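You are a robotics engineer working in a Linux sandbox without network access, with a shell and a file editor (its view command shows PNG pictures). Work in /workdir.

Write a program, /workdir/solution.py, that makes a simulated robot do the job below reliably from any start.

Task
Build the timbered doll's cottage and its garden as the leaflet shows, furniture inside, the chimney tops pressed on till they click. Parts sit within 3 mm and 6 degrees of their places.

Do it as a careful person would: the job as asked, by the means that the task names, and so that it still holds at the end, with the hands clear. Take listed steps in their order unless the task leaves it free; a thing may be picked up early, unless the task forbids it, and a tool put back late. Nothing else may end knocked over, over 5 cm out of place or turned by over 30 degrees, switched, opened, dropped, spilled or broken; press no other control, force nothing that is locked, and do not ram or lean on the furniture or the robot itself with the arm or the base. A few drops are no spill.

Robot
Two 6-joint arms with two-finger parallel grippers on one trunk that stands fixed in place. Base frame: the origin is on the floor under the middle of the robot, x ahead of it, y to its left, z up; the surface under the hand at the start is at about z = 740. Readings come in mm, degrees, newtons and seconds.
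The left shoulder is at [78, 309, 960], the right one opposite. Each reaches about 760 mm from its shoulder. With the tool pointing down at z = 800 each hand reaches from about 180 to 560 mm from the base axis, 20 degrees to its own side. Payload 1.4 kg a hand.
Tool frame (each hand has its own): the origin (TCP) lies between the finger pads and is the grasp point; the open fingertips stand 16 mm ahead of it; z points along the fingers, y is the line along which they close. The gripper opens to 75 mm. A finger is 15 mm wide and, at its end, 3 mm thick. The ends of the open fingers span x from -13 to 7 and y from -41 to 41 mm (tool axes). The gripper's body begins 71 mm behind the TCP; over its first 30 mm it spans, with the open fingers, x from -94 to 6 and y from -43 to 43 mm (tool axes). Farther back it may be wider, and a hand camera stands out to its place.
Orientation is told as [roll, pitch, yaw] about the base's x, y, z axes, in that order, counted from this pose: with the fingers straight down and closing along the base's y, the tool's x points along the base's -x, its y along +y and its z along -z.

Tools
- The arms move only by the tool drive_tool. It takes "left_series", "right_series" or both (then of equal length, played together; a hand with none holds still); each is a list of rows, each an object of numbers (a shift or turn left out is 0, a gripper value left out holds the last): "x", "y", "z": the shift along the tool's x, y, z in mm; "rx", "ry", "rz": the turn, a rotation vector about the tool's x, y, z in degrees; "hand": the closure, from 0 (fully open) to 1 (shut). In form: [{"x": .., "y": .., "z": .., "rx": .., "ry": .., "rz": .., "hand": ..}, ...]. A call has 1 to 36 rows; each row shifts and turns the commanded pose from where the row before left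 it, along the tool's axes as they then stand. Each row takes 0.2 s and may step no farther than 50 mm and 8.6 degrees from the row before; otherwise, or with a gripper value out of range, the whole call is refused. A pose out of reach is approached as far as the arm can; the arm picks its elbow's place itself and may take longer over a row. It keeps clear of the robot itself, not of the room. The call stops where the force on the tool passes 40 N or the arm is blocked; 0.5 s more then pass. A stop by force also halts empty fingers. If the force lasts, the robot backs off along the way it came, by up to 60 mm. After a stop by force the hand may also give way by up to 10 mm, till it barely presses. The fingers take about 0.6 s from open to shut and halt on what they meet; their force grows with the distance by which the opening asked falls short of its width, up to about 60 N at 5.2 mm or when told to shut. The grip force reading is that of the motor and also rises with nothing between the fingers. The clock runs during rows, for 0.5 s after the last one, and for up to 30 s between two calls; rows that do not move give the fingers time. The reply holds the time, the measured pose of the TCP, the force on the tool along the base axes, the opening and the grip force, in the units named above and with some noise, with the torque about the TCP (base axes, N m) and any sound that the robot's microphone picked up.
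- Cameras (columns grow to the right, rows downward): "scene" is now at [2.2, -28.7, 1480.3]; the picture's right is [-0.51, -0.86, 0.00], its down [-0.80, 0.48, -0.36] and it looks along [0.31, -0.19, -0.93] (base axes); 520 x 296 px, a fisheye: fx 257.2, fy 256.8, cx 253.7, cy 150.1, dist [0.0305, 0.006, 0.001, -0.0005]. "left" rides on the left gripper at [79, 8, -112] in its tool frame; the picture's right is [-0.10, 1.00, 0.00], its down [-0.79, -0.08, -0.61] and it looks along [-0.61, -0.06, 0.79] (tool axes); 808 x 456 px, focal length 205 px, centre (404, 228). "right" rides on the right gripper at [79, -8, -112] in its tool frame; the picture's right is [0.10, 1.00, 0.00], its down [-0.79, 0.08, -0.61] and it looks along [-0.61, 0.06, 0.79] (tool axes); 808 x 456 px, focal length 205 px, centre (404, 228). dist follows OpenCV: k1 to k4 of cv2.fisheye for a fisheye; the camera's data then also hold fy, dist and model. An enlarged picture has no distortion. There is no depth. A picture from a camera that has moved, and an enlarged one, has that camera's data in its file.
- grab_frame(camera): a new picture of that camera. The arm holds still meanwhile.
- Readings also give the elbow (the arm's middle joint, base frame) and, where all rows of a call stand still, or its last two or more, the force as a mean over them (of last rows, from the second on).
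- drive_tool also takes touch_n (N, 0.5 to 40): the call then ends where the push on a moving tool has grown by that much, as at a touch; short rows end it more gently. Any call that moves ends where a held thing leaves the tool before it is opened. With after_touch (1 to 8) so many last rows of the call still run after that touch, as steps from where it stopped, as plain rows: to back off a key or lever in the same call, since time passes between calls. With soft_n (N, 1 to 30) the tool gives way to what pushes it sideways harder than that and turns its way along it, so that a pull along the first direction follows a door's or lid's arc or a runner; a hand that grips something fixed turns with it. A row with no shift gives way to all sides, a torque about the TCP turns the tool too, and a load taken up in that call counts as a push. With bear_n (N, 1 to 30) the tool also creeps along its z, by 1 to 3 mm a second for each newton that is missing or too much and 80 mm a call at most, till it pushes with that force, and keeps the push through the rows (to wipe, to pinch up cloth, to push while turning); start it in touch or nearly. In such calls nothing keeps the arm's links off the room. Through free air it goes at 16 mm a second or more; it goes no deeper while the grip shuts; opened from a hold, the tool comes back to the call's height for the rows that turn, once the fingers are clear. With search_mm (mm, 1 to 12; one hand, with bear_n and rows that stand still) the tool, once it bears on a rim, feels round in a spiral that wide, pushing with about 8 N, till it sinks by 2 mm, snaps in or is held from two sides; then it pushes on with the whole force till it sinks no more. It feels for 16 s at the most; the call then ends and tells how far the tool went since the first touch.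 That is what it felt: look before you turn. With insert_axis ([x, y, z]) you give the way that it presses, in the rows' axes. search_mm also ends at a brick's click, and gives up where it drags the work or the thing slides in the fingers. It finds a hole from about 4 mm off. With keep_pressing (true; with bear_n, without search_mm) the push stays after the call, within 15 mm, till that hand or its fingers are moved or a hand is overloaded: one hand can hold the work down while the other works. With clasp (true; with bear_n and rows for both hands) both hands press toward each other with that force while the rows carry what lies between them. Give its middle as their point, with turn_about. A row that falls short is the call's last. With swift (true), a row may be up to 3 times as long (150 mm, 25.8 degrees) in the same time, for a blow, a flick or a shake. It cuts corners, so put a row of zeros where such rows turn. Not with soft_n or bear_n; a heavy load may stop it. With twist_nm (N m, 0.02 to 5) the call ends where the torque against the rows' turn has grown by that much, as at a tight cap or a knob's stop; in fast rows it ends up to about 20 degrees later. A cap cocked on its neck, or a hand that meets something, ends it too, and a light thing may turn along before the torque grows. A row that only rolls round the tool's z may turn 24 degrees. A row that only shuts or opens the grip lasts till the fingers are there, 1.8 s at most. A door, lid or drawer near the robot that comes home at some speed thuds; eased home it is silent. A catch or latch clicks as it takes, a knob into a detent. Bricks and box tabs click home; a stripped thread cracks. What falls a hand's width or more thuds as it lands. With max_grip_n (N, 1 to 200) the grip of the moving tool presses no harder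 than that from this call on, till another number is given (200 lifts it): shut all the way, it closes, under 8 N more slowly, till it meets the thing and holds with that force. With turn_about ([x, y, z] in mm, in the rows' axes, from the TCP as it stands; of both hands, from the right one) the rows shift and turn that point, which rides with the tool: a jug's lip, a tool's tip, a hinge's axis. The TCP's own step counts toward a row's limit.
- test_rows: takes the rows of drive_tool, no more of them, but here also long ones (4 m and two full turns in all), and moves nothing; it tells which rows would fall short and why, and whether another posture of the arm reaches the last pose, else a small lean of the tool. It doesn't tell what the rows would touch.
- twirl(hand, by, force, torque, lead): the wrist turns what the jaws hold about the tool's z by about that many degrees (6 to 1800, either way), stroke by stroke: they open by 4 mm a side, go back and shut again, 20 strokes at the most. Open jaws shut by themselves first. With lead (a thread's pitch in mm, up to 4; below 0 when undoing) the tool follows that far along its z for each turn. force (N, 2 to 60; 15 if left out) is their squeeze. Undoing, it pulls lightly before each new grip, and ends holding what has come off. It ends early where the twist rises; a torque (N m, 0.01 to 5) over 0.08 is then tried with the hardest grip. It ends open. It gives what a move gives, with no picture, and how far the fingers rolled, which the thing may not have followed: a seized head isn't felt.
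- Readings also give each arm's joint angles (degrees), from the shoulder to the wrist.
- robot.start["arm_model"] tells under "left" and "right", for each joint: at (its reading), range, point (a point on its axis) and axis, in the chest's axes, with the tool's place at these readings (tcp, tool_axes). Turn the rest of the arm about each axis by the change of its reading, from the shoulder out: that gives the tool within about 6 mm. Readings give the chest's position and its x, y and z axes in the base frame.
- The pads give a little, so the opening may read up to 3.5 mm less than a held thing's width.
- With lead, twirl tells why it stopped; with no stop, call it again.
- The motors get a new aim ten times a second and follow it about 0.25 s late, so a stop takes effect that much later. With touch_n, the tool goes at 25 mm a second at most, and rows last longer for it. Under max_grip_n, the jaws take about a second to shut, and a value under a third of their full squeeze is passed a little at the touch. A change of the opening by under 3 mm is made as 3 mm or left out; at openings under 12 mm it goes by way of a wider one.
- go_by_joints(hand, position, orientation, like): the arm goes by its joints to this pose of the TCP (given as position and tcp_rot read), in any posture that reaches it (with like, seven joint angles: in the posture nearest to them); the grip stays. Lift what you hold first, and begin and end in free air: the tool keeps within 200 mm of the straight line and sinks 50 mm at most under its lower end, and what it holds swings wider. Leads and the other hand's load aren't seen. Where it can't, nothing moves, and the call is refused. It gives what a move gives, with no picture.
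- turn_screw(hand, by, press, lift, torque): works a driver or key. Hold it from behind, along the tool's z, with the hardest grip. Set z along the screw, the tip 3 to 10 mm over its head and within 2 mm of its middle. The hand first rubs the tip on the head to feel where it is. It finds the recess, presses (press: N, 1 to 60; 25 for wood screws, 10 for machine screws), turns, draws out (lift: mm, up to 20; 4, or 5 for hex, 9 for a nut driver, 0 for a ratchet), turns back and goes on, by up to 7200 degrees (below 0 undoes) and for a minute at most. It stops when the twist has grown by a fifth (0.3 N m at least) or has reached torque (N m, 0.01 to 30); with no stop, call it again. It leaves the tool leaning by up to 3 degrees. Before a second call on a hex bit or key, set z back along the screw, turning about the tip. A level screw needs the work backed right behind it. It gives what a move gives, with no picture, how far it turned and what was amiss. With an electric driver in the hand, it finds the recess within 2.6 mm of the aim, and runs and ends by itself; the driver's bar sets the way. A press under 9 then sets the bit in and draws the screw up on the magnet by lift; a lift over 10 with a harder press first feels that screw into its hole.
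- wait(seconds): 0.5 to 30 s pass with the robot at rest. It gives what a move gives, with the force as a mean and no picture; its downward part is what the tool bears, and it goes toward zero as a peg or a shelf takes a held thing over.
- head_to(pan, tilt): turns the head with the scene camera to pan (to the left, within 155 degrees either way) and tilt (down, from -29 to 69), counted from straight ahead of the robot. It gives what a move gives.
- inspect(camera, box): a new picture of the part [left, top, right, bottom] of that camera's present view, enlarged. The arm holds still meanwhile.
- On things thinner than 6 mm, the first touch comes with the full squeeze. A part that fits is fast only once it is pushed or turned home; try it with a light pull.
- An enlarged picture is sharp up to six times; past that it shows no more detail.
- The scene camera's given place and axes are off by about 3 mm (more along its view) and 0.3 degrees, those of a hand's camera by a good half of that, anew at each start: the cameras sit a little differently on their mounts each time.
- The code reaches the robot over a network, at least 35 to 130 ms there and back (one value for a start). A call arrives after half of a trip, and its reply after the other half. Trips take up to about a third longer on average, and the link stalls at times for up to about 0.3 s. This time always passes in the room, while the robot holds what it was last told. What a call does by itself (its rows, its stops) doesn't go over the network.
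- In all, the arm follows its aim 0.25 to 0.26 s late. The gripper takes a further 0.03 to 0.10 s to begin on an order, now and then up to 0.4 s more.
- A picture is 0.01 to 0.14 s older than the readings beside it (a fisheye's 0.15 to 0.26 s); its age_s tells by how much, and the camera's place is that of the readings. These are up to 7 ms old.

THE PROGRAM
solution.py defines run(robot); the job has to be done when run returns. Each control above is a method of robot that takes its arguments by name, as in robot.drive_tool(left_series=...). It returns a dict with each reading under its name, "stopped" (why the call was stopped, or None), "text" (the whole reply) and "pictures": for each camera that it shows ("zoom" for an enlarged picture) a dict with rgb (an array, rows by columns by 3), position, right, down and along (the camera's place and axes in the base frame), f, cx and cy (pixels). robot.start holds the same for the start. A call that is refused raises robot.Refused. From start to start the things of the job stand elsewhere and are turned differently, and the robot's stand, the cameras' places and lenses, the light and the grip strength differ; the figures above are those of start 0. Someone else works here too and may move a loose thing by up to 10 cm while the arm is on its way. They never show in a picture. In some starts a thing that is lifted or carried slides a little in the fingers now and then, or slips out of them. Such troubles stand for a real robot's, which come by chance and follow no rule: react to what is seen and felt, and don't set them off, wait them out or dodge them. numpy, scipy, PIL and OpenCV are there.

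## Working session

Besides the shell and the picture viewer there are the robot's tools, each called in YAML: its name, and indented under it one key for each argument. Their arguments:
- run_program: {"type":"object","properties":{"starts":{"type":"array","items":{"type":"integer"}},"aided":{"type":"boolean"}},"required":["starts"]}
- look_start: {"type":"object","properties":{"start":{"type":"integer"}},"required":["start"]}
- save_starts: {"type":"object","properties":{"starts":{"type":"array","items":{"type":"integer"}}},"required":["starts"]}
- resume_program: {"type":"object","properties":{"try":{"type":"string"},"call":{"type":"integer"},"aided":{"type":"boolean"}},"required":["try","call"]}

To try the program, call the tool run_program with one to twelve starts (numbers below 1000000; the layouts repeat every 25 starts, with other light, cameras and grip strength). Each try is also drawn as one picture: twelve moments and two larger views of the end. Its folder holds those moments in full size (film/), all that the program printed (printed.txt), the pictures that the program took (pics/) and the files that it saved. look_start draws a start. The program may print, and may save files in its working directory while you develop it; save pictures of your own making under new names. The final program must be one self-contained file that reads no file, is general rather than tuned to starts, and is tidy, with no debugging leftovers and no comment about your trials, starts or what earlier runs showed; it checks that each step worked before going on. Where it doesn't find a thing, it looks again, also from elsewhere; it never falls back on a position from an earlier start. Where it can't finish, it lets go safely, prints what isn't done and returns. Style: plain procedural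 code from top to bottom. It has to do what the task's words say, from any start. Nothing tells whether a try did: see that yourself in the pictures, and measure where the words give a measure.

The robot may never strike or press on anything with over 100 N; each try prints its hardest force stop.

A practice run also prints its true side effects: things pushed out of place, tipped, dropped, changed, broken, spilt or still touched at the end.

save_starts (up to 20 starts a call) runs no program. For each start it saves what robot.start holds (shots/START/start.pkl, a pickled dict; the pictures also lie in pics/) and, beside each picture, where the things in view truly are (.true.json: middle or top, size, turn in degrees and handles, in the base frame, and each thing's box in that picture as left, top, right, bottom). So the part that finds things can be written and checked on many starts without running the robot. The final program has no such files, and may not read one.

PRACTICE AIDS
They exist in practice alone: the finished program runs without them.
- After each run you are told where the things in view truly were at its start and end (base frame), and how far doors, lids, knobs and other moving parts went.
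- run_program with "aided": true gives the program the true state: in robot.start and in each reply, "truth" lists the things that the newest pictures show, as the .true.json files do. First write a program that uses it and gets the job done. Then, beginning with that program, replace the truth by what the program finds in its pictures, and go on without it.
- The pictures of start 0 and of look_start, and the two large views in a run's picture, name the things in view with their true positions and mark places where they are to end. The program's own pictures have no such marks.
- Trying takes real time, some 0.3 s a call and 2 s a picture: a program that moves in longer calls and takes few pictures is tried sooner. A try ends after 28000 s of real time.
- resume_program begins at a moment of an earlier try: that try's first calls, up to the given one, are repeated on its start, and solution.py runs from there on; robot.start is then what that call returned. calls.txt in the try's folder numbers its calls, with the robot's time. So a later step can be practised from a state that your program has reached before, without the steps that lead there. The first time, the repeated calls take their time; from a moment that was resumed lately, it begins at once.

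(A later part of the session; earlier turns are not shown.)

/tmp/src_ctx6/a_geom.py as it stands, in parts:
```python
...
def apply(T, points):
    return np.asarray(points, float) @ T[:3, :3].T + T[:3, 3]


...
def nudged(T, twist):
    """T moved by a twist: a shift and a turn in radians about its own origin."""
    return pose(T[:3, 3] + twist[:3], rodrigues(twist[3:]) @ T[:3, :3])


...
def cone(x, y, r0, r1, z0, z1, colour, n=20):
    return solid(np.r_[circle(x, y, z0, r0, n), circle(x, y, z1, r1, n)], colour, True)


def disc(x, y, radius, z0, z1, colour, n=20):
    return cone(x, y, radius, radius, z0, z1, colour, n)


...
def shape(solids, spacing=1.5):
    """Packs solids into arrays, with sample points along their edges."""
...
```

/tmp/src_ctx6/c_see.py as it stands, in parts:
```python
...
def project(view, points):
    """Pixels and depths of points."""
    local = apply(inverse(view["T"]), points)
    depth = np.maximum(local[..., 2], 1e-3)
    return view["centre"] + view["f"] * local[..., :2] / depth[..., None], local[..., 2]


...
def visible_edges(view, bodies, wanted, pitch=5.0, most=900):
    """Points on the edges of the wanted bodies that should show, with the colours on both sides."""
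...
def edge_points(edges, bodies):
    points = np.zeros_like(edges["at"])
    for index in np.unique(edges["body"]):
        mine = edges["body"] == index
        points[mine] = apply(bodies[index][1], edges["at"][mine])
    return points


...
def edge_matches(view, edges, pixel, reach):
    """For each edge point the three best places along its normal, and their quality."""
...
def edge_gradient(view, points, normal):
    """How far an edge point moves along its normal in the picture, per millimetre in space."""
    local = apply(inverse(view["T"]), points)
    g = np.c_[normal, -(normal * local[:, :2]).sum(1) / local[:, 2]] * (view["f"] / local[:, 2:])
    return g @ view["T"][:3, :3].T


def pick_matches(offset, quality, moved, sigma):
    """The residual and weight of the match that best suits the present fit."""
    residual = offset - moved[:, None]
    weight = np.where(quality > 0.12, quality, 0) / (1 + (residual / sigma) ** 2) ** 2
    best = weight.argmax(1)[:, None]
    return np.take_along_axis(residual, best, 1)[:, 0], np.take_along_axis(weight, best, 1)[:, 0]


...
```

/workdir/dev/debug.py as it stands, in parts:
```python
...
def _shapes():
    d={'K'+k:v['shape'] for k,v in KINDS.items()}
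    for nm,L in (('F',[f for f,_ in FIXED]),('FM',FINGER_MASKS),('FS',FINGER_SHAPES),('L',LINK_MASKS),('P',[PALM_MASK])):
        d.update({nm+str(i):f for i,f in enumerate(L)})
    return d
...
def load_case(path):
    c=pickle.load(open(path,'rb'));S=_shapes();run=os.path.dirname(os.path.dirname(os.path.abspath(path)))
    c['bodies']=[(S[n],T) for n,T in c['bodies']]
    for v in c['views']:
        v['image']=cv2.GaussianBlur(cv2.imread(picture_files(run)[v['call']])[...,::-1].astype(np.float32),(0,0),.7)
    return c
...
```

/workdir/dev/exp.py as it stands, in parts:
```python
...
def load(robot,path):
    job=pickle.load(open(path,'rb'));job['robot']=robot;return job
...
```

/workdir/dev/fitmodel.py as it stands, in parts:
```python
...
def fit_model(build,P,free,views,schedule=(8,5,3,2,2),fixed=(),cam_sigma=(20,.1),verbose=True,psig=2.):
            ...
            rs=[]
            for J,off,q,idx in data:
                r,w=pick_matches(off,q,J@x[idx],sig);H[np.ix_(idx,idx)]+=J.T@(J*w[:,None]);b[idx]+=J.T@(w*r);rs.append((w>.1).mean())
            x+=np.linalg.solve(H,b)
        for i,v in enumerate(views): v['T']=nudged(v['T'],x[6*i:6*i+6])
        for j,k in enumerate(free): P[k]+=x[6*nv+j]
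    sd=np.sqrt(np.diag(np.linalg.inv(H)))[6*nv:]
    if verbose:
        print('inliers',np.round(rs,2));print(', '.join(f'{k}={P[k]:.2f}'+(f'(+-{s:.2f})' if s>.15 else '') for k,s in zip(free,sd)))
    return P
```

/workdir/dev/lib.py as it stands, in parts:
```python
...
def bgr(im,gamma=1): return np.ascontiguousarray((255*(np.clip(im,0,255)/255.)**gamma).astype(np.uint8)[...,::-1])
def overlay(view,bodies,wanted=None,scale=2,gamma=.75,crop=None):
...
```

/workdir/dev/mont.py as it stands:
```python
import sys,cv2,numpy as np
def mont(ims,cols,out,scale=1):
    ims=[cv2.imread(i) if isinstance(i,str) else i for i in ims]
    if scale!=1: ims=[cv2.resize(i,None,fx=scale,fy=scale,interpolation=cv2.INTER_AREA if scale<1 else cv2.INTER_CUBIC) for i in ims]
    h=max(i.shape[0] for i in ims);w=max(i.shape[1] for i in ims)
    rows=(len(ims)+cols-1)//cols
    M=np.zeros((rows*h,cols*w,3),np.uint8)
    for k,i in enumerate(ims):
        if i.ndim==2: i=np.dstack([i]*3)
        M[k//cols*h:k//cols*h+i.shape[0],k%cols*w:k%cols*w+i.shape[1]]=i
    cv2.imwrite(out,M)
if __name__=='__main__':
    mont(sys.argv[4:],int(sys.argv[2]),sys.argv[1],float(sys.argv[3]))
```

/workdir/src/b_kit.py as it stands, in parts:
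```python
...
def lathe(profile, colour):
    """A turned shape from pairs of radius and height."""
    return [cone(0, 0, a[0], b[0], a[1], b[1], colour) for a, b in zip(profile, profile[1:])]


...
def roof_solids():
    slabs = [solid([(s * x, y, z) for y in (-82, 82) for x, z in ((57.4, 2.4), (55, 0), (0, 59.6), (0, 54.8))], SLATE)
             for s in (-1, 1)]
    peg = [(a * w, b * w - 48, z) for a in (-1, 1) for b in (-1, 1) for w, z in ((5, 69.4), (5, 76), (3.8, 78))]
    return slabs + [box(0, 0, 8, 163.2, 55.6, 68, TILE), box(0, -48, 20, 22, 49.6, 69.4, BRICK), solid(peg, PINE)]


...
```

run_program:
  starts: [1]

```text
start 1: the program crashed; ended at 140 s after 71 calls; force stops 1, the hardest at 40 N; side effects: none; picture: runs/035_start1/film.png
truly, at the start (base frame, mm): long wall panel middle [578.0, 302.0, 778.0], turned -90.0 degrees; red door panel middle [526.0, 390.0, 778.0], turned -90.0 degrees; side wall panel middle [474.0, 270.0, 778.0], turned -90.0 degrees; window panel middle [474.0, 390.0, 778.0], turned -90.0 degrees; side wall panel middle [526.0, 270.0, 778.0], turned -90.0 degrees; window panel middle [422.0, 252.0, 778.0], turned -90.0 degrees; brick fireplace middle [540.0, 441.0, 772.0], turned 38.0 degrees; stair flight middle [419.0, 437.0, 773.0], turned 165.0 degrees; loft floor middle [342.0, 305.0, 763.0], turned -90.0 degrees; gable panel middle [418.0, -145.0, 774.0], turned -90.0 degrees; gable panel middle [470.0, -145.0, 774.0], turned -90.0 degrees; attic cot middle [292.0, -301.0, 757.0], turned 88.0 degrees; slate roof middle [538.0, -316.0, 783.0], turned -147.0 degrees; chimney stack middle [371.0, -84.0, 764.0], turned -34.0 degrees; picket fence middle [388.0, 125.0, 763.0], turned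 -90.0 degrees; picket fence middle [388.0, 15.0, 763.0], turned -90.0 degrees
truly, at the end (base frame, mm): long wall panel middle [578.0, 302.0, 778.0], turned -90.0 degrees; red door panel middle [526.0, 390.0, 778.0], turned -90.0 degrees; side wall panel middle [474.0, 270.0, 778.0], turned -90.0 degrees; window panel middle [474.0, 390.0, 778.0], turned -90.0 degrees; side wall panel middle [526.0, 270.0, 778.0], turned -90.0 degrees; window panel middle [422.0, 252.0, 778.0], turned -90.0 degrees; brick fireplace middle [540.0, 441.0, 772.0], turned 38.0 degrees; stair flight middle [419.0, 437.0, 773.0], turned 165.0 degrees; loft floor middle [342.0, 305.0, 763.0], turned -90.0 degrees; gable panel middle [418.0, -145.0, 774.0], turned -90.0 degrees; gable panel middle [470.0, -145.0, 774.0], turned -90.0 degrees; attic cot middle [292.0, -301.0, 757.0], turned 88.0 degrees; slate roof middle [538.0, -316.0, 783.0], turned -147.0 degrees; chimney stack middle [371.0, -84.0, 764.0], turned -34.0 degrees; picket fence middle [388.0, 125.0, 763.0], turned -90.0 degrees; picket fence middle [388.0, 15.0, 763.0], turned -90.0 degrees
Traceback (most recent call last):
  File "solution.py", line 4, in run
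    def run(robot): dev_run(robot,body=x2.body)
                    ~~~~~~~^^^^^^^^^^^^^^^^^^^^
  File "/workdir/dev/debug.py", line 68, in dev_run
    (body or build)(job)
    ~~~~~~~~~~~~~~~^^^^^
  File "/workdir/dev/x2.py", line 10, in body
    e=approach(job,hand,backed(T,(20 if k<3 else 12)),T,0.)
  File "/workdir/src/f_move.py", line 113, in approach
    glide(job, hand, line(tool_of(arm), start, 10) + line(start, tool, 4.6))
    ~~~~~^^^^^^^^^^^^^^^^^^^^^^^^^^^^^^^^^^^^^^^^^^^^^^^^^^^^^^^^^^^^^^^^^^^
  File "/workdir/src/f_move.py", line 100, in glide
    drive(job, hand, aims_through(job["arms"][hand], tools), **options)
    ~~~~~^^^^^^^^^^^^^^^^^^^^^^^^^^^^^^^^^^^^^^^^^^^^^^^^^^^^^^^^^^^^^^
  File "/workdir/src/f_move.py", line 37, in drive
    raise Mishap(f"the {hand} arm was stopped: {job['reply']['stopped']}")
lib.Mishap: the left arm was stopped: stopped in row 4 (left hand): the force on the tool passed its limit at 40 N (the readings are from after the stop); the commanded pose is now the measured one
```

```bash
cd /workdir && tail -27 runs/035_start1/log.txt | cut -c1-200; grep LOOK runs/035_start1/moves.txt | grep left | cut -c1-150 | tail -12; grep -v LOOK runs/035_start1/moves.txt | grep left | head -16 | cut -c1-230
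```

```text
  45 SAVED calibrated clock 92 real 42 cpu 11
  46 pose [ 16.  60.  45.  72. 120. -66.] [ 29.31 212.14 137.12]
  47  err [0.83 2.18 5.76] [ 0.31 -0.56  0.01] dq [-0.32 -1.14  0.08  0.02  0.38 -0.12] [ 5.7 -2.1 -0.1]
  48  err [-1.07  2.59  1.74] [ 0.18 -0.3  -0.17] dq [-0.35 -1.81  2.18 -1.31  0.19 -0.43] [ 6.1 -3.  -0.3]
  49  err [0.68 1.76 4.32] [ 0.11 -0.55 -0.18] dq [-0.31 -1.36  0.86 -0.61  0.19 -0.4 ] [ 6.  -2.1  0.4]
  50  err [1.02 1.58 4.83] [ 0.12 -0.57 -0.05] dq [-0.31 -1.09  0.24 -0.2   0.2  -0.2 ] [ 4.6 -3.  -0.7]
  51  err [-0.61  2.13 -0.8 ] [ 0.26 -0.   -0.05] dq [-0.31 -0.87  1.13 -0.74  0.18 -0.22] [ 2.9 -2.   0.5]
  52  still [-0.61  2.04 -0.8 ] [ 0.26 -0.01 -0.06] dq [-0.3  -0.87  1.13 -0.74  0.18 -0.21] [ 3.4 -1.9  0.8]
  53  still [-0.53  1.94 -0.76] [ 0.25 -0.01 -0.06] dq [-0.3  -0.85  1.07 -0.71  0.17 -0.21] [ 4.3 -2.4  0.5]
  54  step -3 [3.03 1.27 2.98] [ 0.07 -0.72 -0.05] dq [-0.24 -1.8   1.55 -1.14  0.18 -0.13] [ 4.8 -2.2  0.2]
  55  step 0 [1.69 1.64 3.63] [ 0.18 -0.34 -0.04] dq [-0.29 -0.04 -0.64  0.3   0.2  -0.22] [ 3.5 -1.6  0.6]
  56  step 3 [-2.23  2.65  0.85] [ 0.26 -0.   -0.04] dq [-0.37  0.67 -0.1  -0.    0.18 -0.32] [-7.   2.3 -0.7]
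  57  step 0 [1.96 1.2  5.36] [ 0.   -0.88 -0.05] dq [-0.26 -1.38  0.17 -0.39  0.17 -0.19] [ 5.1 -2.4  0.4]
  58 pose [ 16.  64.  37.  72. 120. -66.] [ 51.28 206.02 137.18]
  59  err [-0.15  1.68  6.45] [ 0.02 -0.58 -0.04] dq [-0.26 -1.96  1.17 -0.49  0.09 -0.21] [ 7.8 -2.4 -0.6]
  60  err [0.18 1.94 2.98] [ 0.07 -0.36  0.06] dq [-0.34 -1.26  0.75 -0.42  0.08 -0.13] [10.4 -4.7 -0.4]
  61  err [0.05 1.88 1.9 ] [ 0.12 -0.24  0.07] dq [-0.33 -1.08  0.67 -0.38  0.09 -0.1 ] [ 6.2 -2.2 -0.7]
  62  err [-0.62  2.02  1.6 ] [ 0.13 -0.17 -0.03] dq [-0.32 -1.54  1.47 -0.8   0.08 -0.24] [ 6.4 -1.5 -0.2]
  63  err [-0.32  1.84  1.98] [ 0.12 -0.2  -0.18] dq [-0.31 -1.62  1.54 -0.89  0.09 -0.42] [ 4.6 -2.2 -0.2]
  64  still [-0.24  1.74  2.02] [ 0.12 -0.21 -0.18] dq [-0.3  -1.59  1.48 -0.86  0.08 -0.41] [ 4.6 -1.7 -0.7]
  65  still [-0.16  1.63  2.2 ] [ 0.1  -0.22 -0.19] dq [-0.29 -1.55  1.37 -0.8   0.07 -0.41] [ 3.6 -1.4 -0.3]
  66  step -3 [2.58 1.18 1.89] [ 0.06 -0.37 -0.14] dq [-0.24 -1.78  1.78 -1.13  0.07 -0.29] [ 7.4 -2.7  0.9]
  67  step 0 [-1.06  1.86  0.79] [ 0.22  0.21 -0.12] dq [-0.29  0.15  0.9  -0.26  0.07 -0.32] [-6.4  1.7 -0.7]
  68  step 3 [-11.62   4.8    1.94] [ 0.84  2.4  -0.07] dq [-0.34  0.05  0.91  2.03  0.07 -0.4 ] [-7.4  2.  -0.4]
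  69  step 0 [-4.72  2.92 -3.07] [ 0.53  1.25 -0.09] dq [-0.24 -1.29  2.05 -0.2   0.08 -0.3 ] [ 5.6 -2.   0.9]
  70 pose [ 16.  67.  30.  72. 120. -66.] [ 69.26 200.96 141.87]
  71    REPLY left stopped in row 4 (left hand): the force on the tool passed its limit at 40 N (the readings are from after the stop); the commanded pose is now the measured one ['stopped in row 4 (l
8 LOOK left f 205 found 0.83 [ 6.99  1.87 -9.4 ] [ 0.98  3.65 -3.76] sd [0.69 0.55 0.33]
9 LOOK left f 456 found 0.87 [0.25 0.07 0.61] [0.02 0.08 0.03] sd [0.3  0.33 0.24]
11 LOOK left f 205 found 0.84 [ 5.17  3.86 -3.75] [ 0.86  0.74 -0.29] sd [0.44 0.39 0.45]
12 LOOK left f 799 found 0.94 [ 0.21  0.1  -0.27] [-0.04  0.01  0.  ] sd [0.14 0.24 0.21]
14 LOOK left f 205 found 0.83 [-0.26 -0.94  1.57] [ 0.42  0.03 -0.06] sd [0.56 0.55 0.34]
15 LOOK left f 739 found 0.87 [ 0.25 -0.67  0.91] [ 0.19  0.06 -0.01] sd [0.22 0.18 0.25]
17 LOOK left f 205 found 0.85 [-1.74  0.67  0.3 ] [ 0.04  0.11 -0.26] sd [0.78 0.63 0.63]
18 LOOK left f 592 found 0.89 [0.2  0.45 0.96] [-0.14  0.15 -0.14] sd [0.27 0.34 0.27]
20 LOOK left f 205 found 0.82 [-0.97 -0.35 -0.91] [ 0.04 -0.07 -0.05] sd [0.43 0.41 0.44]
21 LOOK left f 736 found 0.93 [-0.03 -0.15  0.42] [ 0.09  0.09 -0.02] sd [0.18 0.19 0.23]
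23 LOOK left f 205 found 0.81 [ 0.43 -0.35 -0.89] [-0.09  0.1   0.01] sd [0.91 0.67 0.29]
24 LOOK left f 543 found 0.83 [ 0.34 -0.61 -0.19] [0.07 0.07 0.06] sd [0.3  0.35 0.15]
1 4.0 left 17 [-317.46  421.72  231.26] q [-38.13  -9.24 112.99  76.02  90.49  -8.18] dq [-0.44 -0.44  0.45  0.22 -0.49 -0.4 ] lag [-2.54 -1.67 -0.26] F [2.5 0.8 1.1] w 75.0
7 15.1 left 16 [-126.45  131.77  226.73] q [ -0.66   2.51 114.22  35.92  66.61  68.4 ] dq [ 0.31  0.48 -0.36 -0.38 -0.55  0.36] lag [ 2.14 -3.36  0.77] F [-1.9 -0.1  0.1] w 75.0
10 18.7 left 10 [-191.36   57.84  188.92] q [ 22.21  -6.04 123.89  28.16  82.41  44.29] dq [ 0.32 -0.68  0.62 -0.57  0.59 -0.3 ] lag [-0.84  0.2   0.53] F [ 1.7  0.4 -0.3] w 75.0
13 24.5 left 20 [-129.14  142.59  191.29] q [ 15.9   -5.3  121.37  28.49  80.2  -55.9 ] dq [-0.53  0.4  -0.57  0.44 -0.61 -0.67] lag [1.74 1.4  0.47] F [-1.5 -0.9  0.2] w 75.0
16 31.7 left 28 [-149.11  -16.74  233.91] q [33.01 11.44 92.11 51.89 92.58 83.5 ] dq [ 0.25  0.49 -0.37  0.26  0.52  0.74] lag [ 0.81 -0.99 -1.69] F [-2.9  2.5 -1.3] w 75.0
19 37.1 left 20 [-147.79  118.29  193.78] q [ 16.01   1.78 111.06  38.48  78.61 -16.22] dq [-0.58 -0.83  0.9  -0.52 -0.7  -0.61] lag [-1.26  2.39  0.58] F [ 2.1 -1.3 -0.1] w 75.0
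22 42.6 left 20 [-69.84  63.69 253.03] q [ 32.6   13.97  88.49  51.39  99.97 -89.59] dq [ 0.02  0.71 -0.46  0.36  0.26 -0.82] lag [ 1.46 -0.34 -2.43] F [-1.8  1.6 -0.1] w 75.0
25 50.6 left 33 [-336.28  334.1   233.09] q [-37.98  -8.98 112.72  75.69  90.39  -8.79] dq [-0.59 -0.7   0.72  0.55 -0.39  0.22] lag [-4.86 -3.08 -0.23] F [2.  0.2 0.8] w 75.0
46 98.3 left 28 [ 33.6  213.17 166.59] q [ 15.7   56.32  44.78  71.97 119.5  -65.89] dq [ 0.29  0.69  0.21  0.04  0.5  -0.11] lag [-1.18 -1.22 -5.66] F [-1.4  0.9 -0.8] w 75.0
47 100.7 left 9 [ 28.48 209.97 131.36] q [ 16.31  60.69  44.89  71.99 119.61 -65.9 ] dq [-0.32 -1.14  0.08  0.02  0.38 -0.12] lag [1.43 3.33 9.91] F [ 5.7 -2.1 -0.1] w 75.0
48 103.1 left 9 [ 30.38 209.55 135.38] q [ 16.33  61.36  42.79  73.32 119.8  -65.59] dq [-0.35 -1.81  2.18 -1.31  0.19 -0.43] lag [-0.31  3.71  5.95] F [ 6.1 -3.  -0.3] w 75.0
49 105.5 left 9 [ 28.64 210.38 132.8 ] q [ 16.3   60.91  44.11  72.62 119.8  -65.61] dq [-0.31 -1.36  0.86 -0.61  0.19 -0.4 ] lag [1.22 2.94 7.92] F [ 6.  -2.1  0.4] w 75.0
50 107.3 left 6 [ 28.3  210.56 132.3 ] q [ 16.29  60.64  44.73  72.21 119.79 -65.81] dq [-0.31 -1.09  0.24 -0.2   0.2  -0.2 ] lag [1.5  2.76 8.38] F [ 4.6 -3.  -0.7] w 75.0
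51 109.2 left 6 [ 29.92 210.01 137.92] q [ 16.3   60.42  43.84  72.75 119.81 -65.8 ] dq [-0.31 -0.87  1.13 -0.74  0.18 -0.22] lag [0.   3.23 2.72] F [ 2.9 -2.   0.5] w 75.0
52 110.8 left 5 [ 29.92 210.1  137.92] q [ 16.29  60.42  43.84  72.75 119.81 -65.8 ] dq [-0.3  -0.87  1.13 -0.74  0.18 -0.21] lag [0.   3.14 2.72] F [ 3.4 -1.9  0.8] w 75.0
53 112.3 left 5 [ 29.84 210.2  137.88] q [ 16.28  60.4   43.9   72.72 119.81 -65.81] dq [-0.3  -0.85  1.07 -0.71  0.17 -0.21] lag [0.05 3.04 2.73] F [ 4.3 -2.4  0.5] w 75.0
```

```bash
cd /workdir && grep -v LOOK runs/035_start1/moves.txt | grep left | sed -n '/^6[3-9] \|^7[01] /p' | cut -c1-230; python3 - <<'X'
import pickle
s=pickle.load(open('/workdir/shots/1/start.pkl','rb'))
print(s['arm_model']['left']['range']); print(s['text'][-900:])
X
```

```text
63 129.1 left 6 [ 51.59 204.19 135.2 ] q [ 16.29  65.04  35.43  72.9  119.9  -65.6 ] dq [-0.31 -1.62  1.54 -0.89  0.09 -0.42] lag [0.57 2.97 7.5 ] F [ 4.6 -2.2 -0.2] w 75.0
64 130.7 left 5 [ 51.52 204.29 135.15] q [ 16.29  65.01  35.49  72.87 119.91 -65.6 ] dq [-0.3  -1.59  1.48 -0.86  0.08 -0.41] lag [0.62 2.87 7.51] F [ 4.6 -1.7 -0.7] w 75.0
65 132.3 left 5 [ 51.44 204.39 134.98] q [ 16.28  64.97  35.59  72.81 119.92 -65.6 ] dq [-0.29 -1.55  1.37 -0.8   0.07 -0.41] lag [0.66 2.78 7.55] F [ 3.6 -1.4 -0.3] w 75.0
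66 133.5 left 3 [ 48.7  204.85 135.29] q [ 16.32  63.69  37.88  71.89 119.92 -65.62] dq [-0.24 -1.78  1.78 -1.13  0.07 -0.29] lag [0.47 2.27 7.59] F [ 7.4 -2.7  0.9] w 75.0
67 134.7 left 3 [ 52.34 204.17 136.39] q [ 16.28  64.57  36.07  72.28 119.92 -65.7 ] dq [-0.29  0.15  0.9  -0.26  0.07 -0.32] lag [-1.74  3.42 -5.07] F [-6.4  1.7 -0.7] w 75.0
68 135.9 left 3 [ 62.89 201.22 135.23] q [ 16.23  66.23  33.02  71.41 119.92 -65.72] dq [-0.34  0.05  0.91  2.03  0.07 -0.4 ] lag [-9.12  6.05 -4.64] F [-7.4  2.  -0.4] w 75.0
69 137.2 left 3 [ 56.   203.1  140.25] q [ 16.23  64.6   34.91  72.21 119.9  -65.72] dq [-0.24 -1.29  2.05 -0.2   0.08 -0.3 ] lag [-3.83  3.63  2.12] F [ 5.6 -2.   0.9] w 75.0
70 138.4 left 3 [ 80.45 196.03 168.13] q [ 16.24  64.11  29.8   69.58 119.97 -65.7 ] dq [-0.24 -0.1   0.18  2.43  0.02 -0.3 ] lag [-8.04  4.78 -1.29] F [-8.6  2.3 -3. ] w 75.0
71 139.7 left 9 [ 75.29 195.03 121.49] q [ 16.59  67.92  32.82  67.12 119.96 -65.51] dq [-0.6  -1.6  -2.86  4.9   0.03 -0.5 ] lag [-5.19  7.52 26.34] F [ 8.6 -2.6 -0.1] w 75.0
[[-148.0, 173.0], [-88.0, 118.0], [0.0, 0.0], [2.0, 175.0], [-88.0, 88.0], [2.0, 178.0], [-118.0, 118.0]]
clock: 0.0
left_position: [329.0, 223.1, 970.8]
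left_tcp_rot: [0.3, -1.0, 0.0]
left_force: [0.3, -0.9, 0.2]
left_moment: [-0.02, 0.01, 0.01]
left_gripper_width: 75.0
left_grasp_force: 0.0
left_joint angles: [14.1, 10.2, 0.0, 95.4, 73.5, 90.5, 14.1]
left_elbow: [125.0, 284.1, 1220.2]
right_position: [261.1, -84.0, 1002.3]
right_tcp_rot: [0.0, -0.5, 0.2]
right_force: [-0.3, -0.1, 0.4]
right_moment: [0.06, 0.01, 0.02]
right_gripper_width: 75.0
right_grasp_force: 0.0
right_joint angles: [41.6, 11.8, 0.0, 86.4, 81.4, 90.3, 41.4]
right_elbow: [115.2, -251.2, 1218.0]
chest position: [-0.1, 0.1, 960.0]
chest axes: [[1.0, 0.0, 0.0], [0.0, 1.0, 0.0], [0.0, 0.0, 1.0]]
head pan, tilt: [2.7, 57.6]
```

```bash
cd /workdir
sed -n 1,100p src/g_look.py; grep -n "^def " src/h_find.py src/e_plan.py; sed -n '/^def goal_of/,/^def obstacles/p;/^def bearer_of/,/^$/p' src/e_plan.py | head -70
```

```text
# ---------------------------------------------------------------------------
# Looking
# ---------------------------------------------------------------------------

UNSEEN = [(shape([block(TABLE_FRONT, 80, -500, 500, 0, 85, MASK)], 999), np.eye(4))]  # where parts not yet found may be


def scenery(job, without=()):
    """All that is known to be there; the fixed bodies come first."""
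    return FIXED + part_bodies(job, without) + [body for arm in job["arms"].values() for body in arm_bodies(arm)]


def set_gain(view, bodies):
    """Estimates the picture's brightness and colour cast from the known bodies in it."""
    pixels = np.mgrid[5:view["size"][0]:18, 5:view["size"][1]:18].reshape(2, -1).T.astype(float)
    depth, colour, normal = cast(bodies, view["T"][:3, 3], rays(view, pixels))
    known = np.isfinite(depth) & (colour[:, 0] > 0)
    if known.sum() > 20:
        view["gain"] = np.median(sample(view, pixels[known]) / lit(colour, normal[:, 2:])[known], axis=0).clip(0.15, 4)


def zoom_box(pixels, size, least):
    """A box of the picture around pixels, shaped like least and no smaller."""
    pixels = np.clip(pixels, 0, size)
    half = np.minimum(np.array(least) / 2 * max(1.0, (np.ptp(pixels, axis=0) / least).max()), size / 2)
    middle = np.clip((pixels.min(0) + pixels.max(0)) / 2, half, size - half)
    return [int(v) for v in np.r_[middle - half, middle + half]]


def hand_picture(job, hand, points=None):
    """A view from a hand's camera, enlarged around points if there are any, as the arm's model places it."""
    arm = job["arms"][hand]
    T = camera_model(arm, arm["q"], arm["errors"])[0]
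    if points is None:
        return make_view(job["robot"].grab_frame(camera=hand)["pictures"][hand], T)
    wide = dict(arm["lens"], T=T)
    box = zoom_box(project(wide, points)[0], wide["size"], wide["size"] / 6)
    return make_view(job["robot"].inspect(camera=hand, box=box)["pictures"]["zoom"], T)


def look(job, hand, points=None):
    """Takes a view with a hand's camera and places it by the fixed things in it, which teaches the arm's model.

    From a new place, a whole view goes before an enlarged one.
    """
    arm, whole = job["arms"][hand], points is None
    if whole:
        arm["looked"] = arm["q"]
    elif np.linalg.norm((arm["q"] - arm["looked"]) * LEVERS) > 70:
        look(job, hand)
    view, bodies = hand_picture(job, hand, points), scenery(job)
    H = camera_model(arm, arm["q"], arm["errors"])[1]
    cov = H @ arm["doubt"] @ H.T + MODEL_NOISE
    set_gain(view, bodies)
    blur = view["f"] * (np.sqrt(np.trace(cov[:3, :3])) / 250 + np.sqrt(np.trace(cov[3:, 3:])))
    fits = []
    for search in (int(min(40, 2 * blur)) if blur > 5 else 0, 30)[:1 + whole]:
        if not fits or fits[0][2] < 0.68:
            fits.append(fit([view], bodies, range(len(FIXED)), view["T"], cov + spread(3, 1), True, (8, 5, 3, 2)[not search:], search))
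    T, sure, view["found"] = max(fits, key=lambda result: result[2])
    DEBUG_look(hand, view, T, sure)
    if view["found"] > 0.55:
        learn_arm(arm, T, sure + MODEL_NOISE, whole and view["found"] > 0.68)
        expected = camera_model(arm, arm["q"], arm["errors"])[0]
        view["T"] = nudged(T, sure @ np.linalg.solve(sure + H @ arm["doubt"] @ H.T + MODEL_NOISE, twist_between(T, expected)))
        set_gain(view, bodies)
    return view


def fisheye_pixels(picture, points):
    local = apply(inverse(camera_pose(picture)), points)
    radius = np.hypot(local[..., 0], local[..., 1]) + 1e-9
    angle = np.arctan2(radius, local[..., 2])
    bent = angle * (1 + sum(k * angle ** (2 * n + 2) for n, k in enumerate(picture["dist"])))
    return [picture["cx"], picture["cy"]] + local[..., :2] * (bent / radius)[..., None] * [picture["f"], picture["fy"]]


def scene_picture(job, points):
    """An enlarged view of points from the head's camera."""
    wide = job["overview"]
    pixels = fisheye_pixels(wide, apply(job["kit"] @ inverse(job["eye"]), points))
    box = zoom_box(pixels, np.array(np.shape(wide["rgb"])[1::-1]), (86, 86))
    picture = job["robot"].inspect(camera="scene", box=box)["pictures"]["zoom"]
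    view = make_view(picture, job["eye"] @ inverse(job["kit"]) @ camera_pose(picture))
    set_gain(view, scenery(job))
    return view


def box_corners(low, high):
    return np.array([(x, y, z) for x in (low[0], high[0]) for y in (low[1], high[1]) for z in (low[2], high[2])], float)


def find_kit(job):
    """Finds the lawn, and by it the kit's frame."""
    robot = job["robot"]
    note_reply(job, robot.head_to(pan=0, tilt=60))
    job["overview"] = wide = robot.grab_frame(camera="scene")["pictures"]["scene"]
    grid = np.stack(np.meshgrid(np.arange(150, 900, 3.0), np.arange(-500, 500, 3.0), [762.0], indexing="ij"), -1)[:, :, 0]
src/h_find.py:13:def tone(colours):
src/h_find.py:21:def mismatch(seen, expected):
src/h_find.py:27:def weigh(view, bodies, scale):
src/h_find.py:41:def aspects_of(kind):
src/h_find.py:61:def rests_of(kind, firmness=0.1):
src/h_find.py:76:def dropped(kind, poses, ground):
src/h_find.py:83:def support_for(kind, poses, views):
src/h_find.py:103:def exact_support(kind, T, view):
src/h_find.py:115:def jostled(kind, poses, twists):
src/h_find.py:124:def climb(poses, rate, vary):
src/h_find.py:138:def search_table(kind, view, cells, ground, dice):
src/h_find.py:167:def oddities(view):
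src/h_find.py:182:def fit_part(kind, views, bodies, T, cov, reaches=(8, 5, 3, 2), search=0):
src/h_find.py:186:def fit_lying(kind, views, bodies, T, ground):
src/h_find.py:202:def look_alikes(kind, T):
src/h_find.py:209:def identify(job, view, patch, names, bodies, ground):
src/h_find.py:236:def missing_parts(job):
src/h_find.py:240:def take_stock(job, hand, region):
src/h_find.py:285:def within(corners, point):
src/h_find.py:289:def area_from(kind, T, view):
src/h_find.py:293:def edges_found(kind, view, bodies, T):
src/h_find.py:297:def is_there(kind, T, views, bodies, found):
src/h_find.py:302:def is_gone(job, part, view):
src/h_find.py:311:def look_at_end(job, part):
src/h_find.py:322:def nearer_hand(job, y):
src/h_find.py:326:def survey(job, wanted, near):
src/e_plan.py:11:def other_hand(hand):
src/e_plan.py:15:def link_poses(T, points, axes):
src/e_plan.py:21:def finger_poses(T, width):
src/e_plan.py:25:def arm_bodies(arm, q=None):
src/e_plan.py:31:def part_pose(job, part):
src/e_plan.py:35:def goal_of(job, part):
src/e_plan.py:44:def bearer_of(job, part):
src/e_plan.py:48:def part_bodies(job, without=()):
src/e_plan.py:53:def obstacles(bodies):
src/e_plan.py:64:def surroundings(job, hand, without=(), other_arm=True):
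src/e_plan.py:71:def clearance(around, points, limit):
src/e_plan.py:85:def finger_points(T, width):
src/e_plan.py:90:def arm_clearance(arm, around, q, width, limit, load=None):
src/e_plan.py:102:def load_of(arm):
src/e_plan.py:107:def way_is_clear(room_at, a, b):
src/e_plan.py:118:def plan_path(job, hand, goal):
def goal_of(job, part):
    """Where a part belongs, given how the part that takes it has come to sit."""
    if part["kind"] not in BEARERS:
        return part["goal"]
    bearer = bearer_of(job, part)
    nominal = min(variants(KINDS[bearer["kind"]], bearer["goal"]), key=lambda T: gap(T, bearer["T"])[1])
    return bearer["T"] @ inverse(nominal) @ part["goal"]


def bearer_of(job, part):
def bearer_of(job, part):
    return next((other for other in job["parts"] if other["kind"] == BEARERS.get(part["kind"])), None)
    return next((other for other in job["parts"] if other["kind"] == BEARERS.get(part["kind"])), None)



def part_bodies(job, without=()):
    return [(KINDS[part["kind"]]["shape"], part_pose(job, part)) for part in job["parts"]
            if (part["hand"] or part["T"] is not None) and not any(part is other for other in without)]


def obstacles(bodies):
```

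```bash
cd /workdir && cat > dev/refit.py <<'X'
"""refit(files, build, P, free): build(P)->{shape name: solids}; names as in debug._shapes ('Kfence','F0'); K bodies named get free poses"""
from lib import *
from lib import _shapes
from scipy.spatial import cKDTree
def refit(files,build,P,free,schedule=(6,4,3,2,2),psig=1.,cam=1.):
    S=_shapes();names={id(f):n for n,f in S.items()};cases=[load_case(f) for f in files]
    def forms(P): return {k:shape(v,1.) for k,v in build(P).items()}
    keys=list(build(P))
    for c in cases:
        c['names']=[names[id(f)] for f,_ in c['bodies']]+['K'+c['kind']];c['poses']=[T for _,T in c['bodies']]+[c['T']]
        c['free']=[i for i,nm in enumerate(c['names']) if nm[0]=='K' and nm in keys and np.linalg.norm(c['poses'][i][:3,3]-c['T'][:3,3])<120]
    for reach in schedule:
        F=forms(P);dF=[forms(dict(P,**{k:P[k]+.002})) for k in free]
        trees=[{k:cKDTree(np.c_[f['at'],np.abs(f['along'])]) for k,f in d.items()} for d in dF]
        n=len(free);data=[];slots=[]
        for c in cases:
            B=[(F.get(nm,S[nm]),T) for nm,T in zip(c['names'],c['poses'])];ip=n;nf=len(c['free'])
            for i in c['free']: slots.append((c,i,n));n+=6
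            for v in c['views']:
                iv=n;n+=6;slots.append((v,None,iv))
                e=visible_edges(v,B,list(range(len(FIXED)))+c['free'],pitch=3,most=2500)
                pts=edge_points(e,B);px=project(v,pts)[0];off,q=edge_matches(v,e,px,reach);g=edge_gradient(v,pts,e['normal'])
                J=np.zeros((len(pts),6+6*nf+len(free)));J[:,:3]=-g;J[:,3:6]=-np.cross(pts-v['T'][:3,3],g)
                for k,i in enumerate(c['free']):
                    m=e['body']==i;J[m,6+6*k:9+6*k]=g[m];J[m,9+6*k:12+6*k]=np.cross(pts[m]-B[i][1][:3,3],g[m])
                for j in range(len(free)):
                    for b,nm in enumerate(c['names']):
                        m=e['body']==b
                        if nm not in F or not m.any(): continue
                        dd,ii=trees[j][nm].query(np.c_[e['at'][m],np.abs(F[nm]['along'][e['number'][m]])])
                        d=apply(B[b][1],dF[j][nm]['at'][ii])-pts[m];d[dd>.02]=0;J[m,6+6*nf+j]=(d*g[m]).sum(1)/.002
                data.append((J,off,q,np.r_[iv+np.arange(6),ip+np.arange(6*nf),np.arange(len(free))],np.array(c['names'])[e['body']]))
        x=np.zeros(n)
        for sig in np.geomspace(reach*.8,max(.7,reach*.25),6):
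            H=np.diag(np.r_[[psig**-2]*len(free),np.tile([cam**-2]*3+[.01**-2]*3,(n-len(free))//6)]);b=-H@x;rs={}
            for J,off,q,idx,m in data:
                r,w=pick_matches(off,q,J@x[idx],sig);H[np.ix_(idx,idx)]+=J.T@(J*w[:,None]);b[idx]+=J.T@(w*r);ok=(w>.08)&(abs(r)<1.2)
                for k in keys: rs.setdefault(k,[]).extend(ok[m==k])
            x+=np.linalg.solve(H,b)
        for c,i,k in slots:
            if i is not None: c['poses'][i]=nudged(c['poses'][i],x[k:k+6])
            else: c['T']=nudged(c['T'],x[k:k+6])
        for j,k in enumerate(free): P[k]+=x[j]
    sd=np.sqrt(np.diag(np.linalg.inv(H)))
    print('found',{k:round(float(np.mean(v)),2) for k,v in rs.items() if v});print(', '.join(f'{k}={P[k]:.2f}'+(f'(+-{s:.2f})' if s>.1 else '') for k,s in zip(free,sd)))
    F=forms(P)
    for c in cases: c['B']=[(F.get(nm,S[nm]),T) for nm,T in zip(c['names'],c['poses'])]
    return cases
X
cat > dev/t.py <<'X'
from refit import *
P=dict(r0=5.9,r1=5.3,z1=8,r2=5.3,z2=12,r3=6,z3=13,h=15,hole=2.7,disc=4,bx=20,by=22,bh=20,cx=22,cy=34,ch=24,py=10,pr=2.4,pz=29.4,pr2=1.5,pt=31)
def build(P):
    pot=lathe([(P['r0'],0),(P['r1'],P['z1']),(P['r2'],P['z2']),(P['r3'],P['z3']),(P['r3'],P['h'])],CLAY)+[disc(0,0,P['disc'],P['h'],P['h']+.1,SOOT),disc(0,0,P['hole'],-.1,0,(120,70,45))]
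    pegs=[cone(0,s*P['py'],P['pr'],r,z0,z1,PINE,12) for s in(-1,1) for r,z0,z1 in((P['pr'],P['ch'],P['pz']),(P['pr2'],P['pz'],P['pt']))]
    return {'Kpot':pot,'Kchimney':[box(0,0,P['bx'],P['by'],0,P['bh'],BRICK),box(0,0,P['cx'],P['cy'],P['bh'],P['ch'],CAP)]+pegs,'Kroof':roof_solids()}
g=lambda r,*ns:[glob.glob('/workdir/runs/034_start%d/dbg/%04d*'%(r,n))[0] for n in ns]
fs=g(5,703,710,727)+g(3,741,751,767)+g(10,897,905,914)
C=refit(fs,build,P,[],schedule=(30,22,15,10))
for c in C: c['T0']=c['T']
import refit as R;R.load_case=lambda c:dict(c,bodies=list(zip([b[0] for b in c['bodies']],c['poses'][:-1])),T=c['poses'][-1])
C=refit(C,build,P,[k for k in P if k not in('bh','z1')])
mont([overlay(v,c['B'],None,scale=1.5,crop=(c['poses'][-1][:3,3],220)) for c in (C[1],C[2],C[5],C[7]) for v in c['views']],4,'/workdir/v/a.png',1)
X
python3 dev/t.py
```

```text
found {'Kpot': 0.57, 'Kchimney': 0.78, 'Kroof': 0.92}

found {'Kpot': 0.61, 'Kchimney': 0.73, 'Kroof': 0.8}
r0=6.10, r1=5.27, r2=5.25, z2=12.18(+-0.20), r3=6.07, z3=13.02, h=15.14, hole=3.06, disc=4.09, bx=20.04, by=21.79, cx=21.98, cy=34.00, ch=23.88, py=10.06, pr=2.45, pz=29.59, pr2=1.36(+-0.64), pt=30.92(+-0.77)
```

View /workdir/v/a.png

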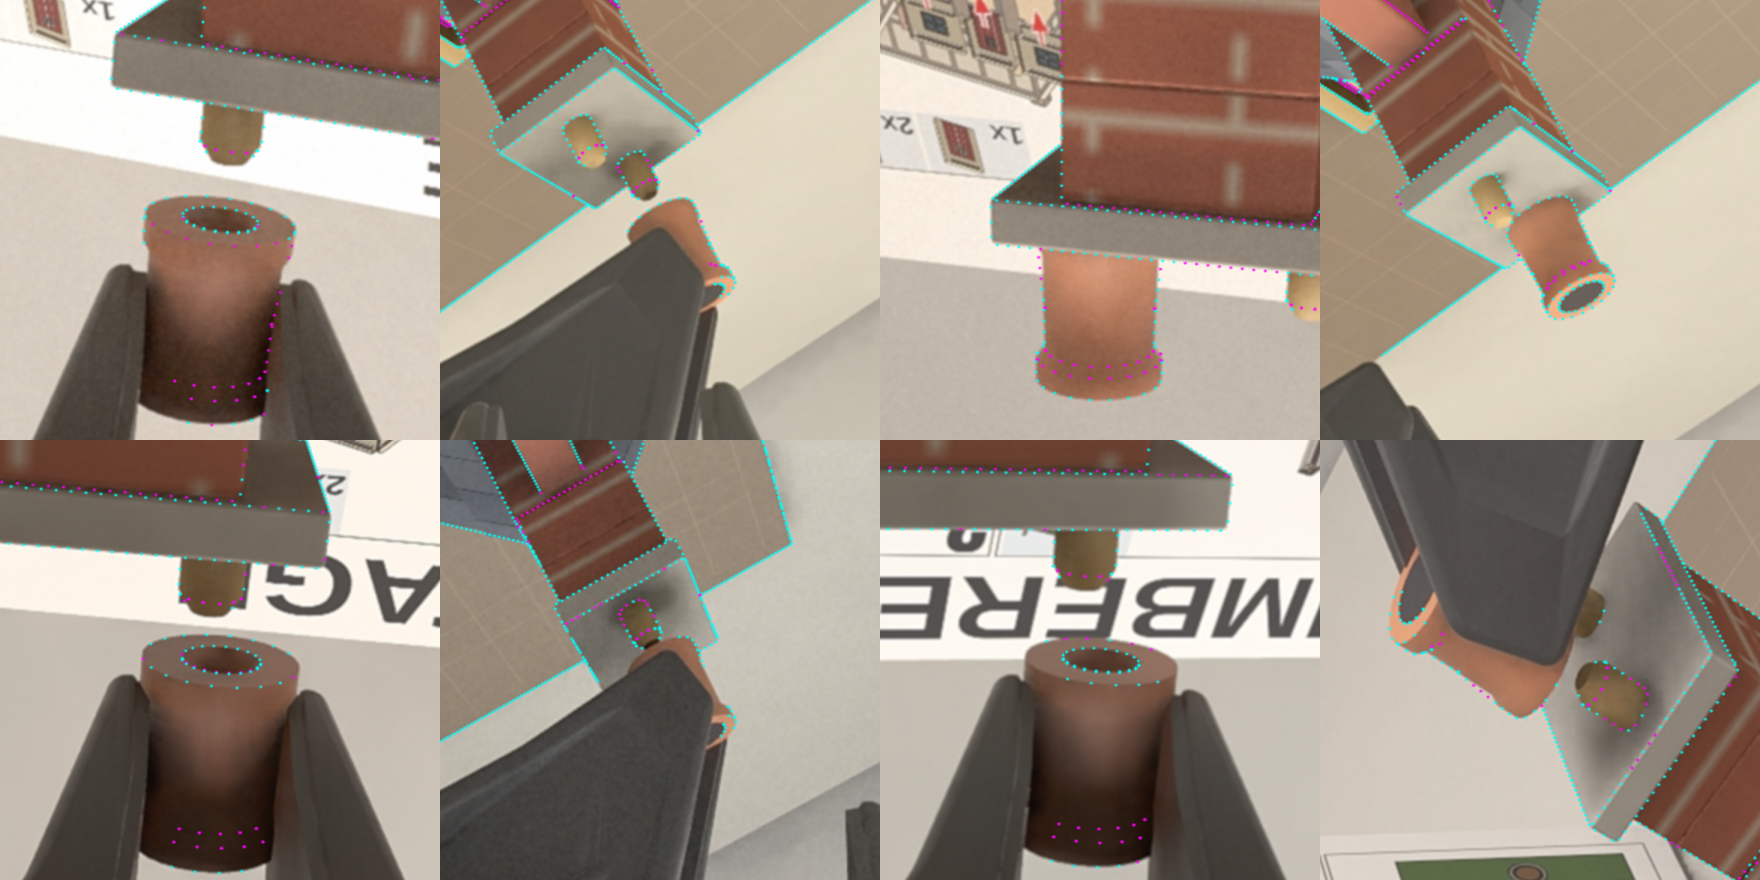

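```bash
cd /workdir && grep -v LOOK runs/034_start5/moves.txt | grep "^71[16-9] \|^72[012] " | cut -c1-200; grep -B3 "blocked" runs/034_start10/log.txt | grep -v MISHAP| cut -c1-100 | head -12; n=$(grep "blocked" runs/034_start10/log.txt | head -1 | awk '{print $1}'); grep -v LOOK runs/034_start10/moves.txt | grep -B3 "^$n " | cut -c1-200; grep -h "heard" runs/034*/log.txt | sed 's/.*heard/heard/' | sort | uniq -c; for s in 5 3 10; do awk '/ take /{k=$2} /entered/{n[k]++} /hover/{h[k]++} END{for(k in h) printf "%s %d/%d; ",k,n[k],h[k]; print ""}' runs/034_start$s/log.txt; done; grep -h "placed" runs/034_start{3,10}/log.txt | cut -c1-80
```

```text
711 1326.8 right 6 [-14.19 -52.86 177.64] q [ 45.06   9.29 145.08 -48.11 147.9   17.2 ] lag [ -6.39  -4.93 -16.84] F [ 0.3 -0.8  4.3] w 10.6
716 1330.0 right 3 [-14.27 -52.56 175.85] q [ 45.08   9.74 145.41 -49.18 147.77  17.19] lag [-13.64  -9.1  -35.72] F [-0.2 -1.1  6.7] w 10.6
717 1331.2 right 3 [-13.98 -52.13 173.98] q [ 45.15  10.5  145.65 -50.71 147.91  16.72] lag [-22.46 -15.11 -53.29] F [-0.1 -0.5 11. ] w 10.6
718 1332.4 right 3 [-15.13 -52.89 171.15] q [ 45.09  10.73 146.09 -51.1  147.71  16.9 ] lag [-31.14 -20.86 -69.1 ] F [ 0.2  0.  12.7] w 10.6
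719 1333.6 right 3 [-15.88 -52.72 168.91] q [ 45.23  11.08 146.4  -51.7  147.6   16.9 ] lag [-40.79 -29.05 -84.73] F [-0.8 -1.4 17.8] w 10.6
720 1334.8 right 3 [-17.36 -53.43 162.99] q [ 45.26  11.91 146.98 -52.61 147.29  16.63] lag [-50.82 -36.8  -95.74] F [-0.7 -0.7 19.8] w 10.6
721 1336.0 right 3 [-17.76 -52.85 161.39] q [ 45.27  12.37 147.61 -54.41 146.93  16.6 ] lag [ -62.72  -46.58 -110.23] F [-0.1 -1.1 23.1] w 10.6
722 1337.5 right 4 [-14.24 -52.39 175.24] q [ 45.04  11.6  147.55 -57.6  148.28  16.48] lag [ -3.92   1.59 -14.71] F [-1.8 -2.7  5.2] w 10.6
 972    entered 0.12 1.24
 973    pushed 8 errors 1.20 -1.16 [-0.6  1.3  8. ] 0
 974    pushed 13 errors 1.93 -4.01 [-2.1  1.4 12.7] 0
 975    REPLY left stopped in row 3 (left hand): the arm was blocked; the commanded pose is now the 
--
 991    pushed 8 errors 1.10 -2.95 [-1.   0.6  7.2] 0
 992    REPLY left None ['stops so far: 1']
 992    pushed 13 errors 0.96 -5.21 [-1.5  0.9 10.6] 0
 993    REPLY left stopped in row 3 (left hand): the arm was blocked; the commanded pose is now the 
--
1132    pushed 8 errors 0.68 -3.17 [-2.1  1.6  7.9] 0
1133    REPLY left None ['stops so far: 2']
970 1780.8 left 6 [-15.92 -36.54 175.34] q [ 53.22  48.73  81.67 -25.52 140.38  13.32] lag [ -3.38   5.4  -27.06] F [-3.   2.8  4.5] w 10.4
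973 1782.7 left 3 [-15.48 -37.42 172.85] q [ 53.23  49.16  81.89 -26.69 140.32  13.38] lag [-12.55  13.94 -64.73] F [-0.6  1.3  8. ] w 10.4
974 1783.8 left 3 [-15.04 -37.88 169.84] q [ 53.26  49.69  82.32 -28.49 140.54  13.4 ] lag [-23.31  24.91 -98.97] F [-2.1  1.4 12.7] w 10.4
975 1785.5 left 3 [-13.37 -36.55 175.12] q [ 53.27  49.71  82.7  -31.   141.69  13.29] lag [ -37.06   36.27 -139.96] F [-1.4  1.6  1.2] w 10.4
      1 heard: snap', 'stops so far: 1', 'stopped in row 3 (left hand): the arm was blocked; the commanded pose is now the measured one']
      1 heard: snap', 'stops so far: 2', 'stopped in row 3 (right hand): the arm was blocked; the commanded pose is now the measured one']
      1 heard: snap']
side 2/5; barrel 1/3; gable 2/6; window 2/8; fence 11/28; chimney 2/5; pot 1/3; cot 1/3; long 1/5; tree 1/15; roof 1/15; stair 1/6; loft 1/12; door 1/8; fireplace 1/7; 
side 2/15; gable 3/5; window 2/8; chimney 1/2; pot 2/18; cot 1/13; long 3/28; roof 1/10; stair 1/1; loft 1/4; door 1/1; fireplace 2/23; 
side 2/23; gable 2/16; window 3/23; chimney 1/5; pot 15/75; cot 1/1; long 1/1; roof 1/4; stair 2/33; loft 1/3; door 2/7; fireplace 1/2; 
 136    placed 0.65 off 0.97 angle 0.82 [ 0.53  0.81 -0.01]
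 200    placed 0.60 off 0.92 angle 0.75 [0.13 0.91 0.03]
 275    placed 0.82 off 0.39 angle 0.41 [-0.36  0.13 -0.07]
 327    placed 0.81 off 0.39 angle 0.17 [-0.37  0.12  0.03]
 358    placed 0.69 off 0.37 angle 0.10 [-0.31  0.21  0.02]
 390    placed 0.72 off 0.80 angle 0.33 [-0.5  -0.61 -0.09]
 424    placed 0.85 off 0.42 angle 0.19 [-0.35  0.21  0.12]
 462    placed 0.75 off 0.48 angle 0.20 [-0.45 -0.05  0.16]
 495    placed 0.84 off 0.38 angle 0.10 [ 0.25 -0.23  0.16]
 543    placed 0.56 off 1.01 angle 1.77 [-0.28  0.44  0.57]
 575    placed 0.76 off 0.60 angle 0.48 [ 1.   -0.07  0.56]
 615    placed 0.80 off 0.48 angle 0.50 [ 0.04 -0.37  0.22]
 681    placed 0.64 off 0.76 angle 0.37 [ 1.21 -0.51  0.28]
 715    placed 0.68 off 0.79 angle 0.40 [ 1.5  -0.74  0.58]
 224    placed 0.13 off 1.24 angle 0.88 [-0.02 -1.24  0.09]
 332    placed 0.82 off 0.59 angle 0.39 [ 0.41 -0.41  0.08]
 365    placed 0.64 off 0.71 angle 0.30 [ 0.15  0.69 -0.09]
 398    placed 0.86 off 0.42 angle 0.14 [-0.26 -0.26  0.21]
 445    placed 0.83 off 0.16 angle 0.06 [-0.08 -0.11  0.07]
 498    placed 0.87 off 0.35 angle 0.10 [-0.33 -0.11  0.  ]
 543    placed 0.85 off 0.71 angle 0.28 [-0.55  0.46  0.02]
 601    placed 0.87 off 0.40 angle 0.19 [-0.08 -0.36  0.17]
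 638    placed 0.81 off 0.72 angle 0.06 [-0.55 -0.42  0.19]
 671    placed 0.87 off 0.68 angle 0.06 [ 0.68 -0.    0.06]
 703    placed 0.61 off 0.63 angle 1.98 [ 0.4  -0.43  0.09]
 745    placed 0.78 off 0.22 angle 0.18 [0.11 0.83 0.31]
 779    placed 0.80 off 0.44 angle 0.17 [0.66 0.85 0.36]
 817    placed 0.66 off 1.81 angle 0.47 [ 0.08  2.41 -0.13]
 853    placed 0.67 off 0.68 angle 0.74 [-0.81  1.3   0.52]
```

```bash
cd /workdir && cat > dev/t.py <<'X'
from lib import *
ims=[]
def crop(v,p,r=32,s=6):
    c=project(v,np.array(p,float))[0]
    return cv2.resize(cv2.getRectSubPix(bgr(v['image'],.9),(2*r,2*r),(float(c[0]),float(c[1]))),None,fx=s,fy=s,interpolation=cv2.INTER_CUBIC)
c=load_case(glob.glob('/workdir/runs/034_start5/dbg/0834*')[0])
for y in(-31,31): ims.append(crop(c['views'][1],apply(c['T'],np.array([-2,y,2.]))))
f=sorted(glob.glob('/workdir/runs/034_start5/dbg/*gable_held*'))[0];c=load_case(f)
for y in(-30,30): ims.append(crop(c['views'][-1],apply(c['T'],np.array([0,y,2.]))))
mont(ims,4,'/workdir/v/a.png',1)
X
python3 dev/t.py
```

```text
(no output)
```

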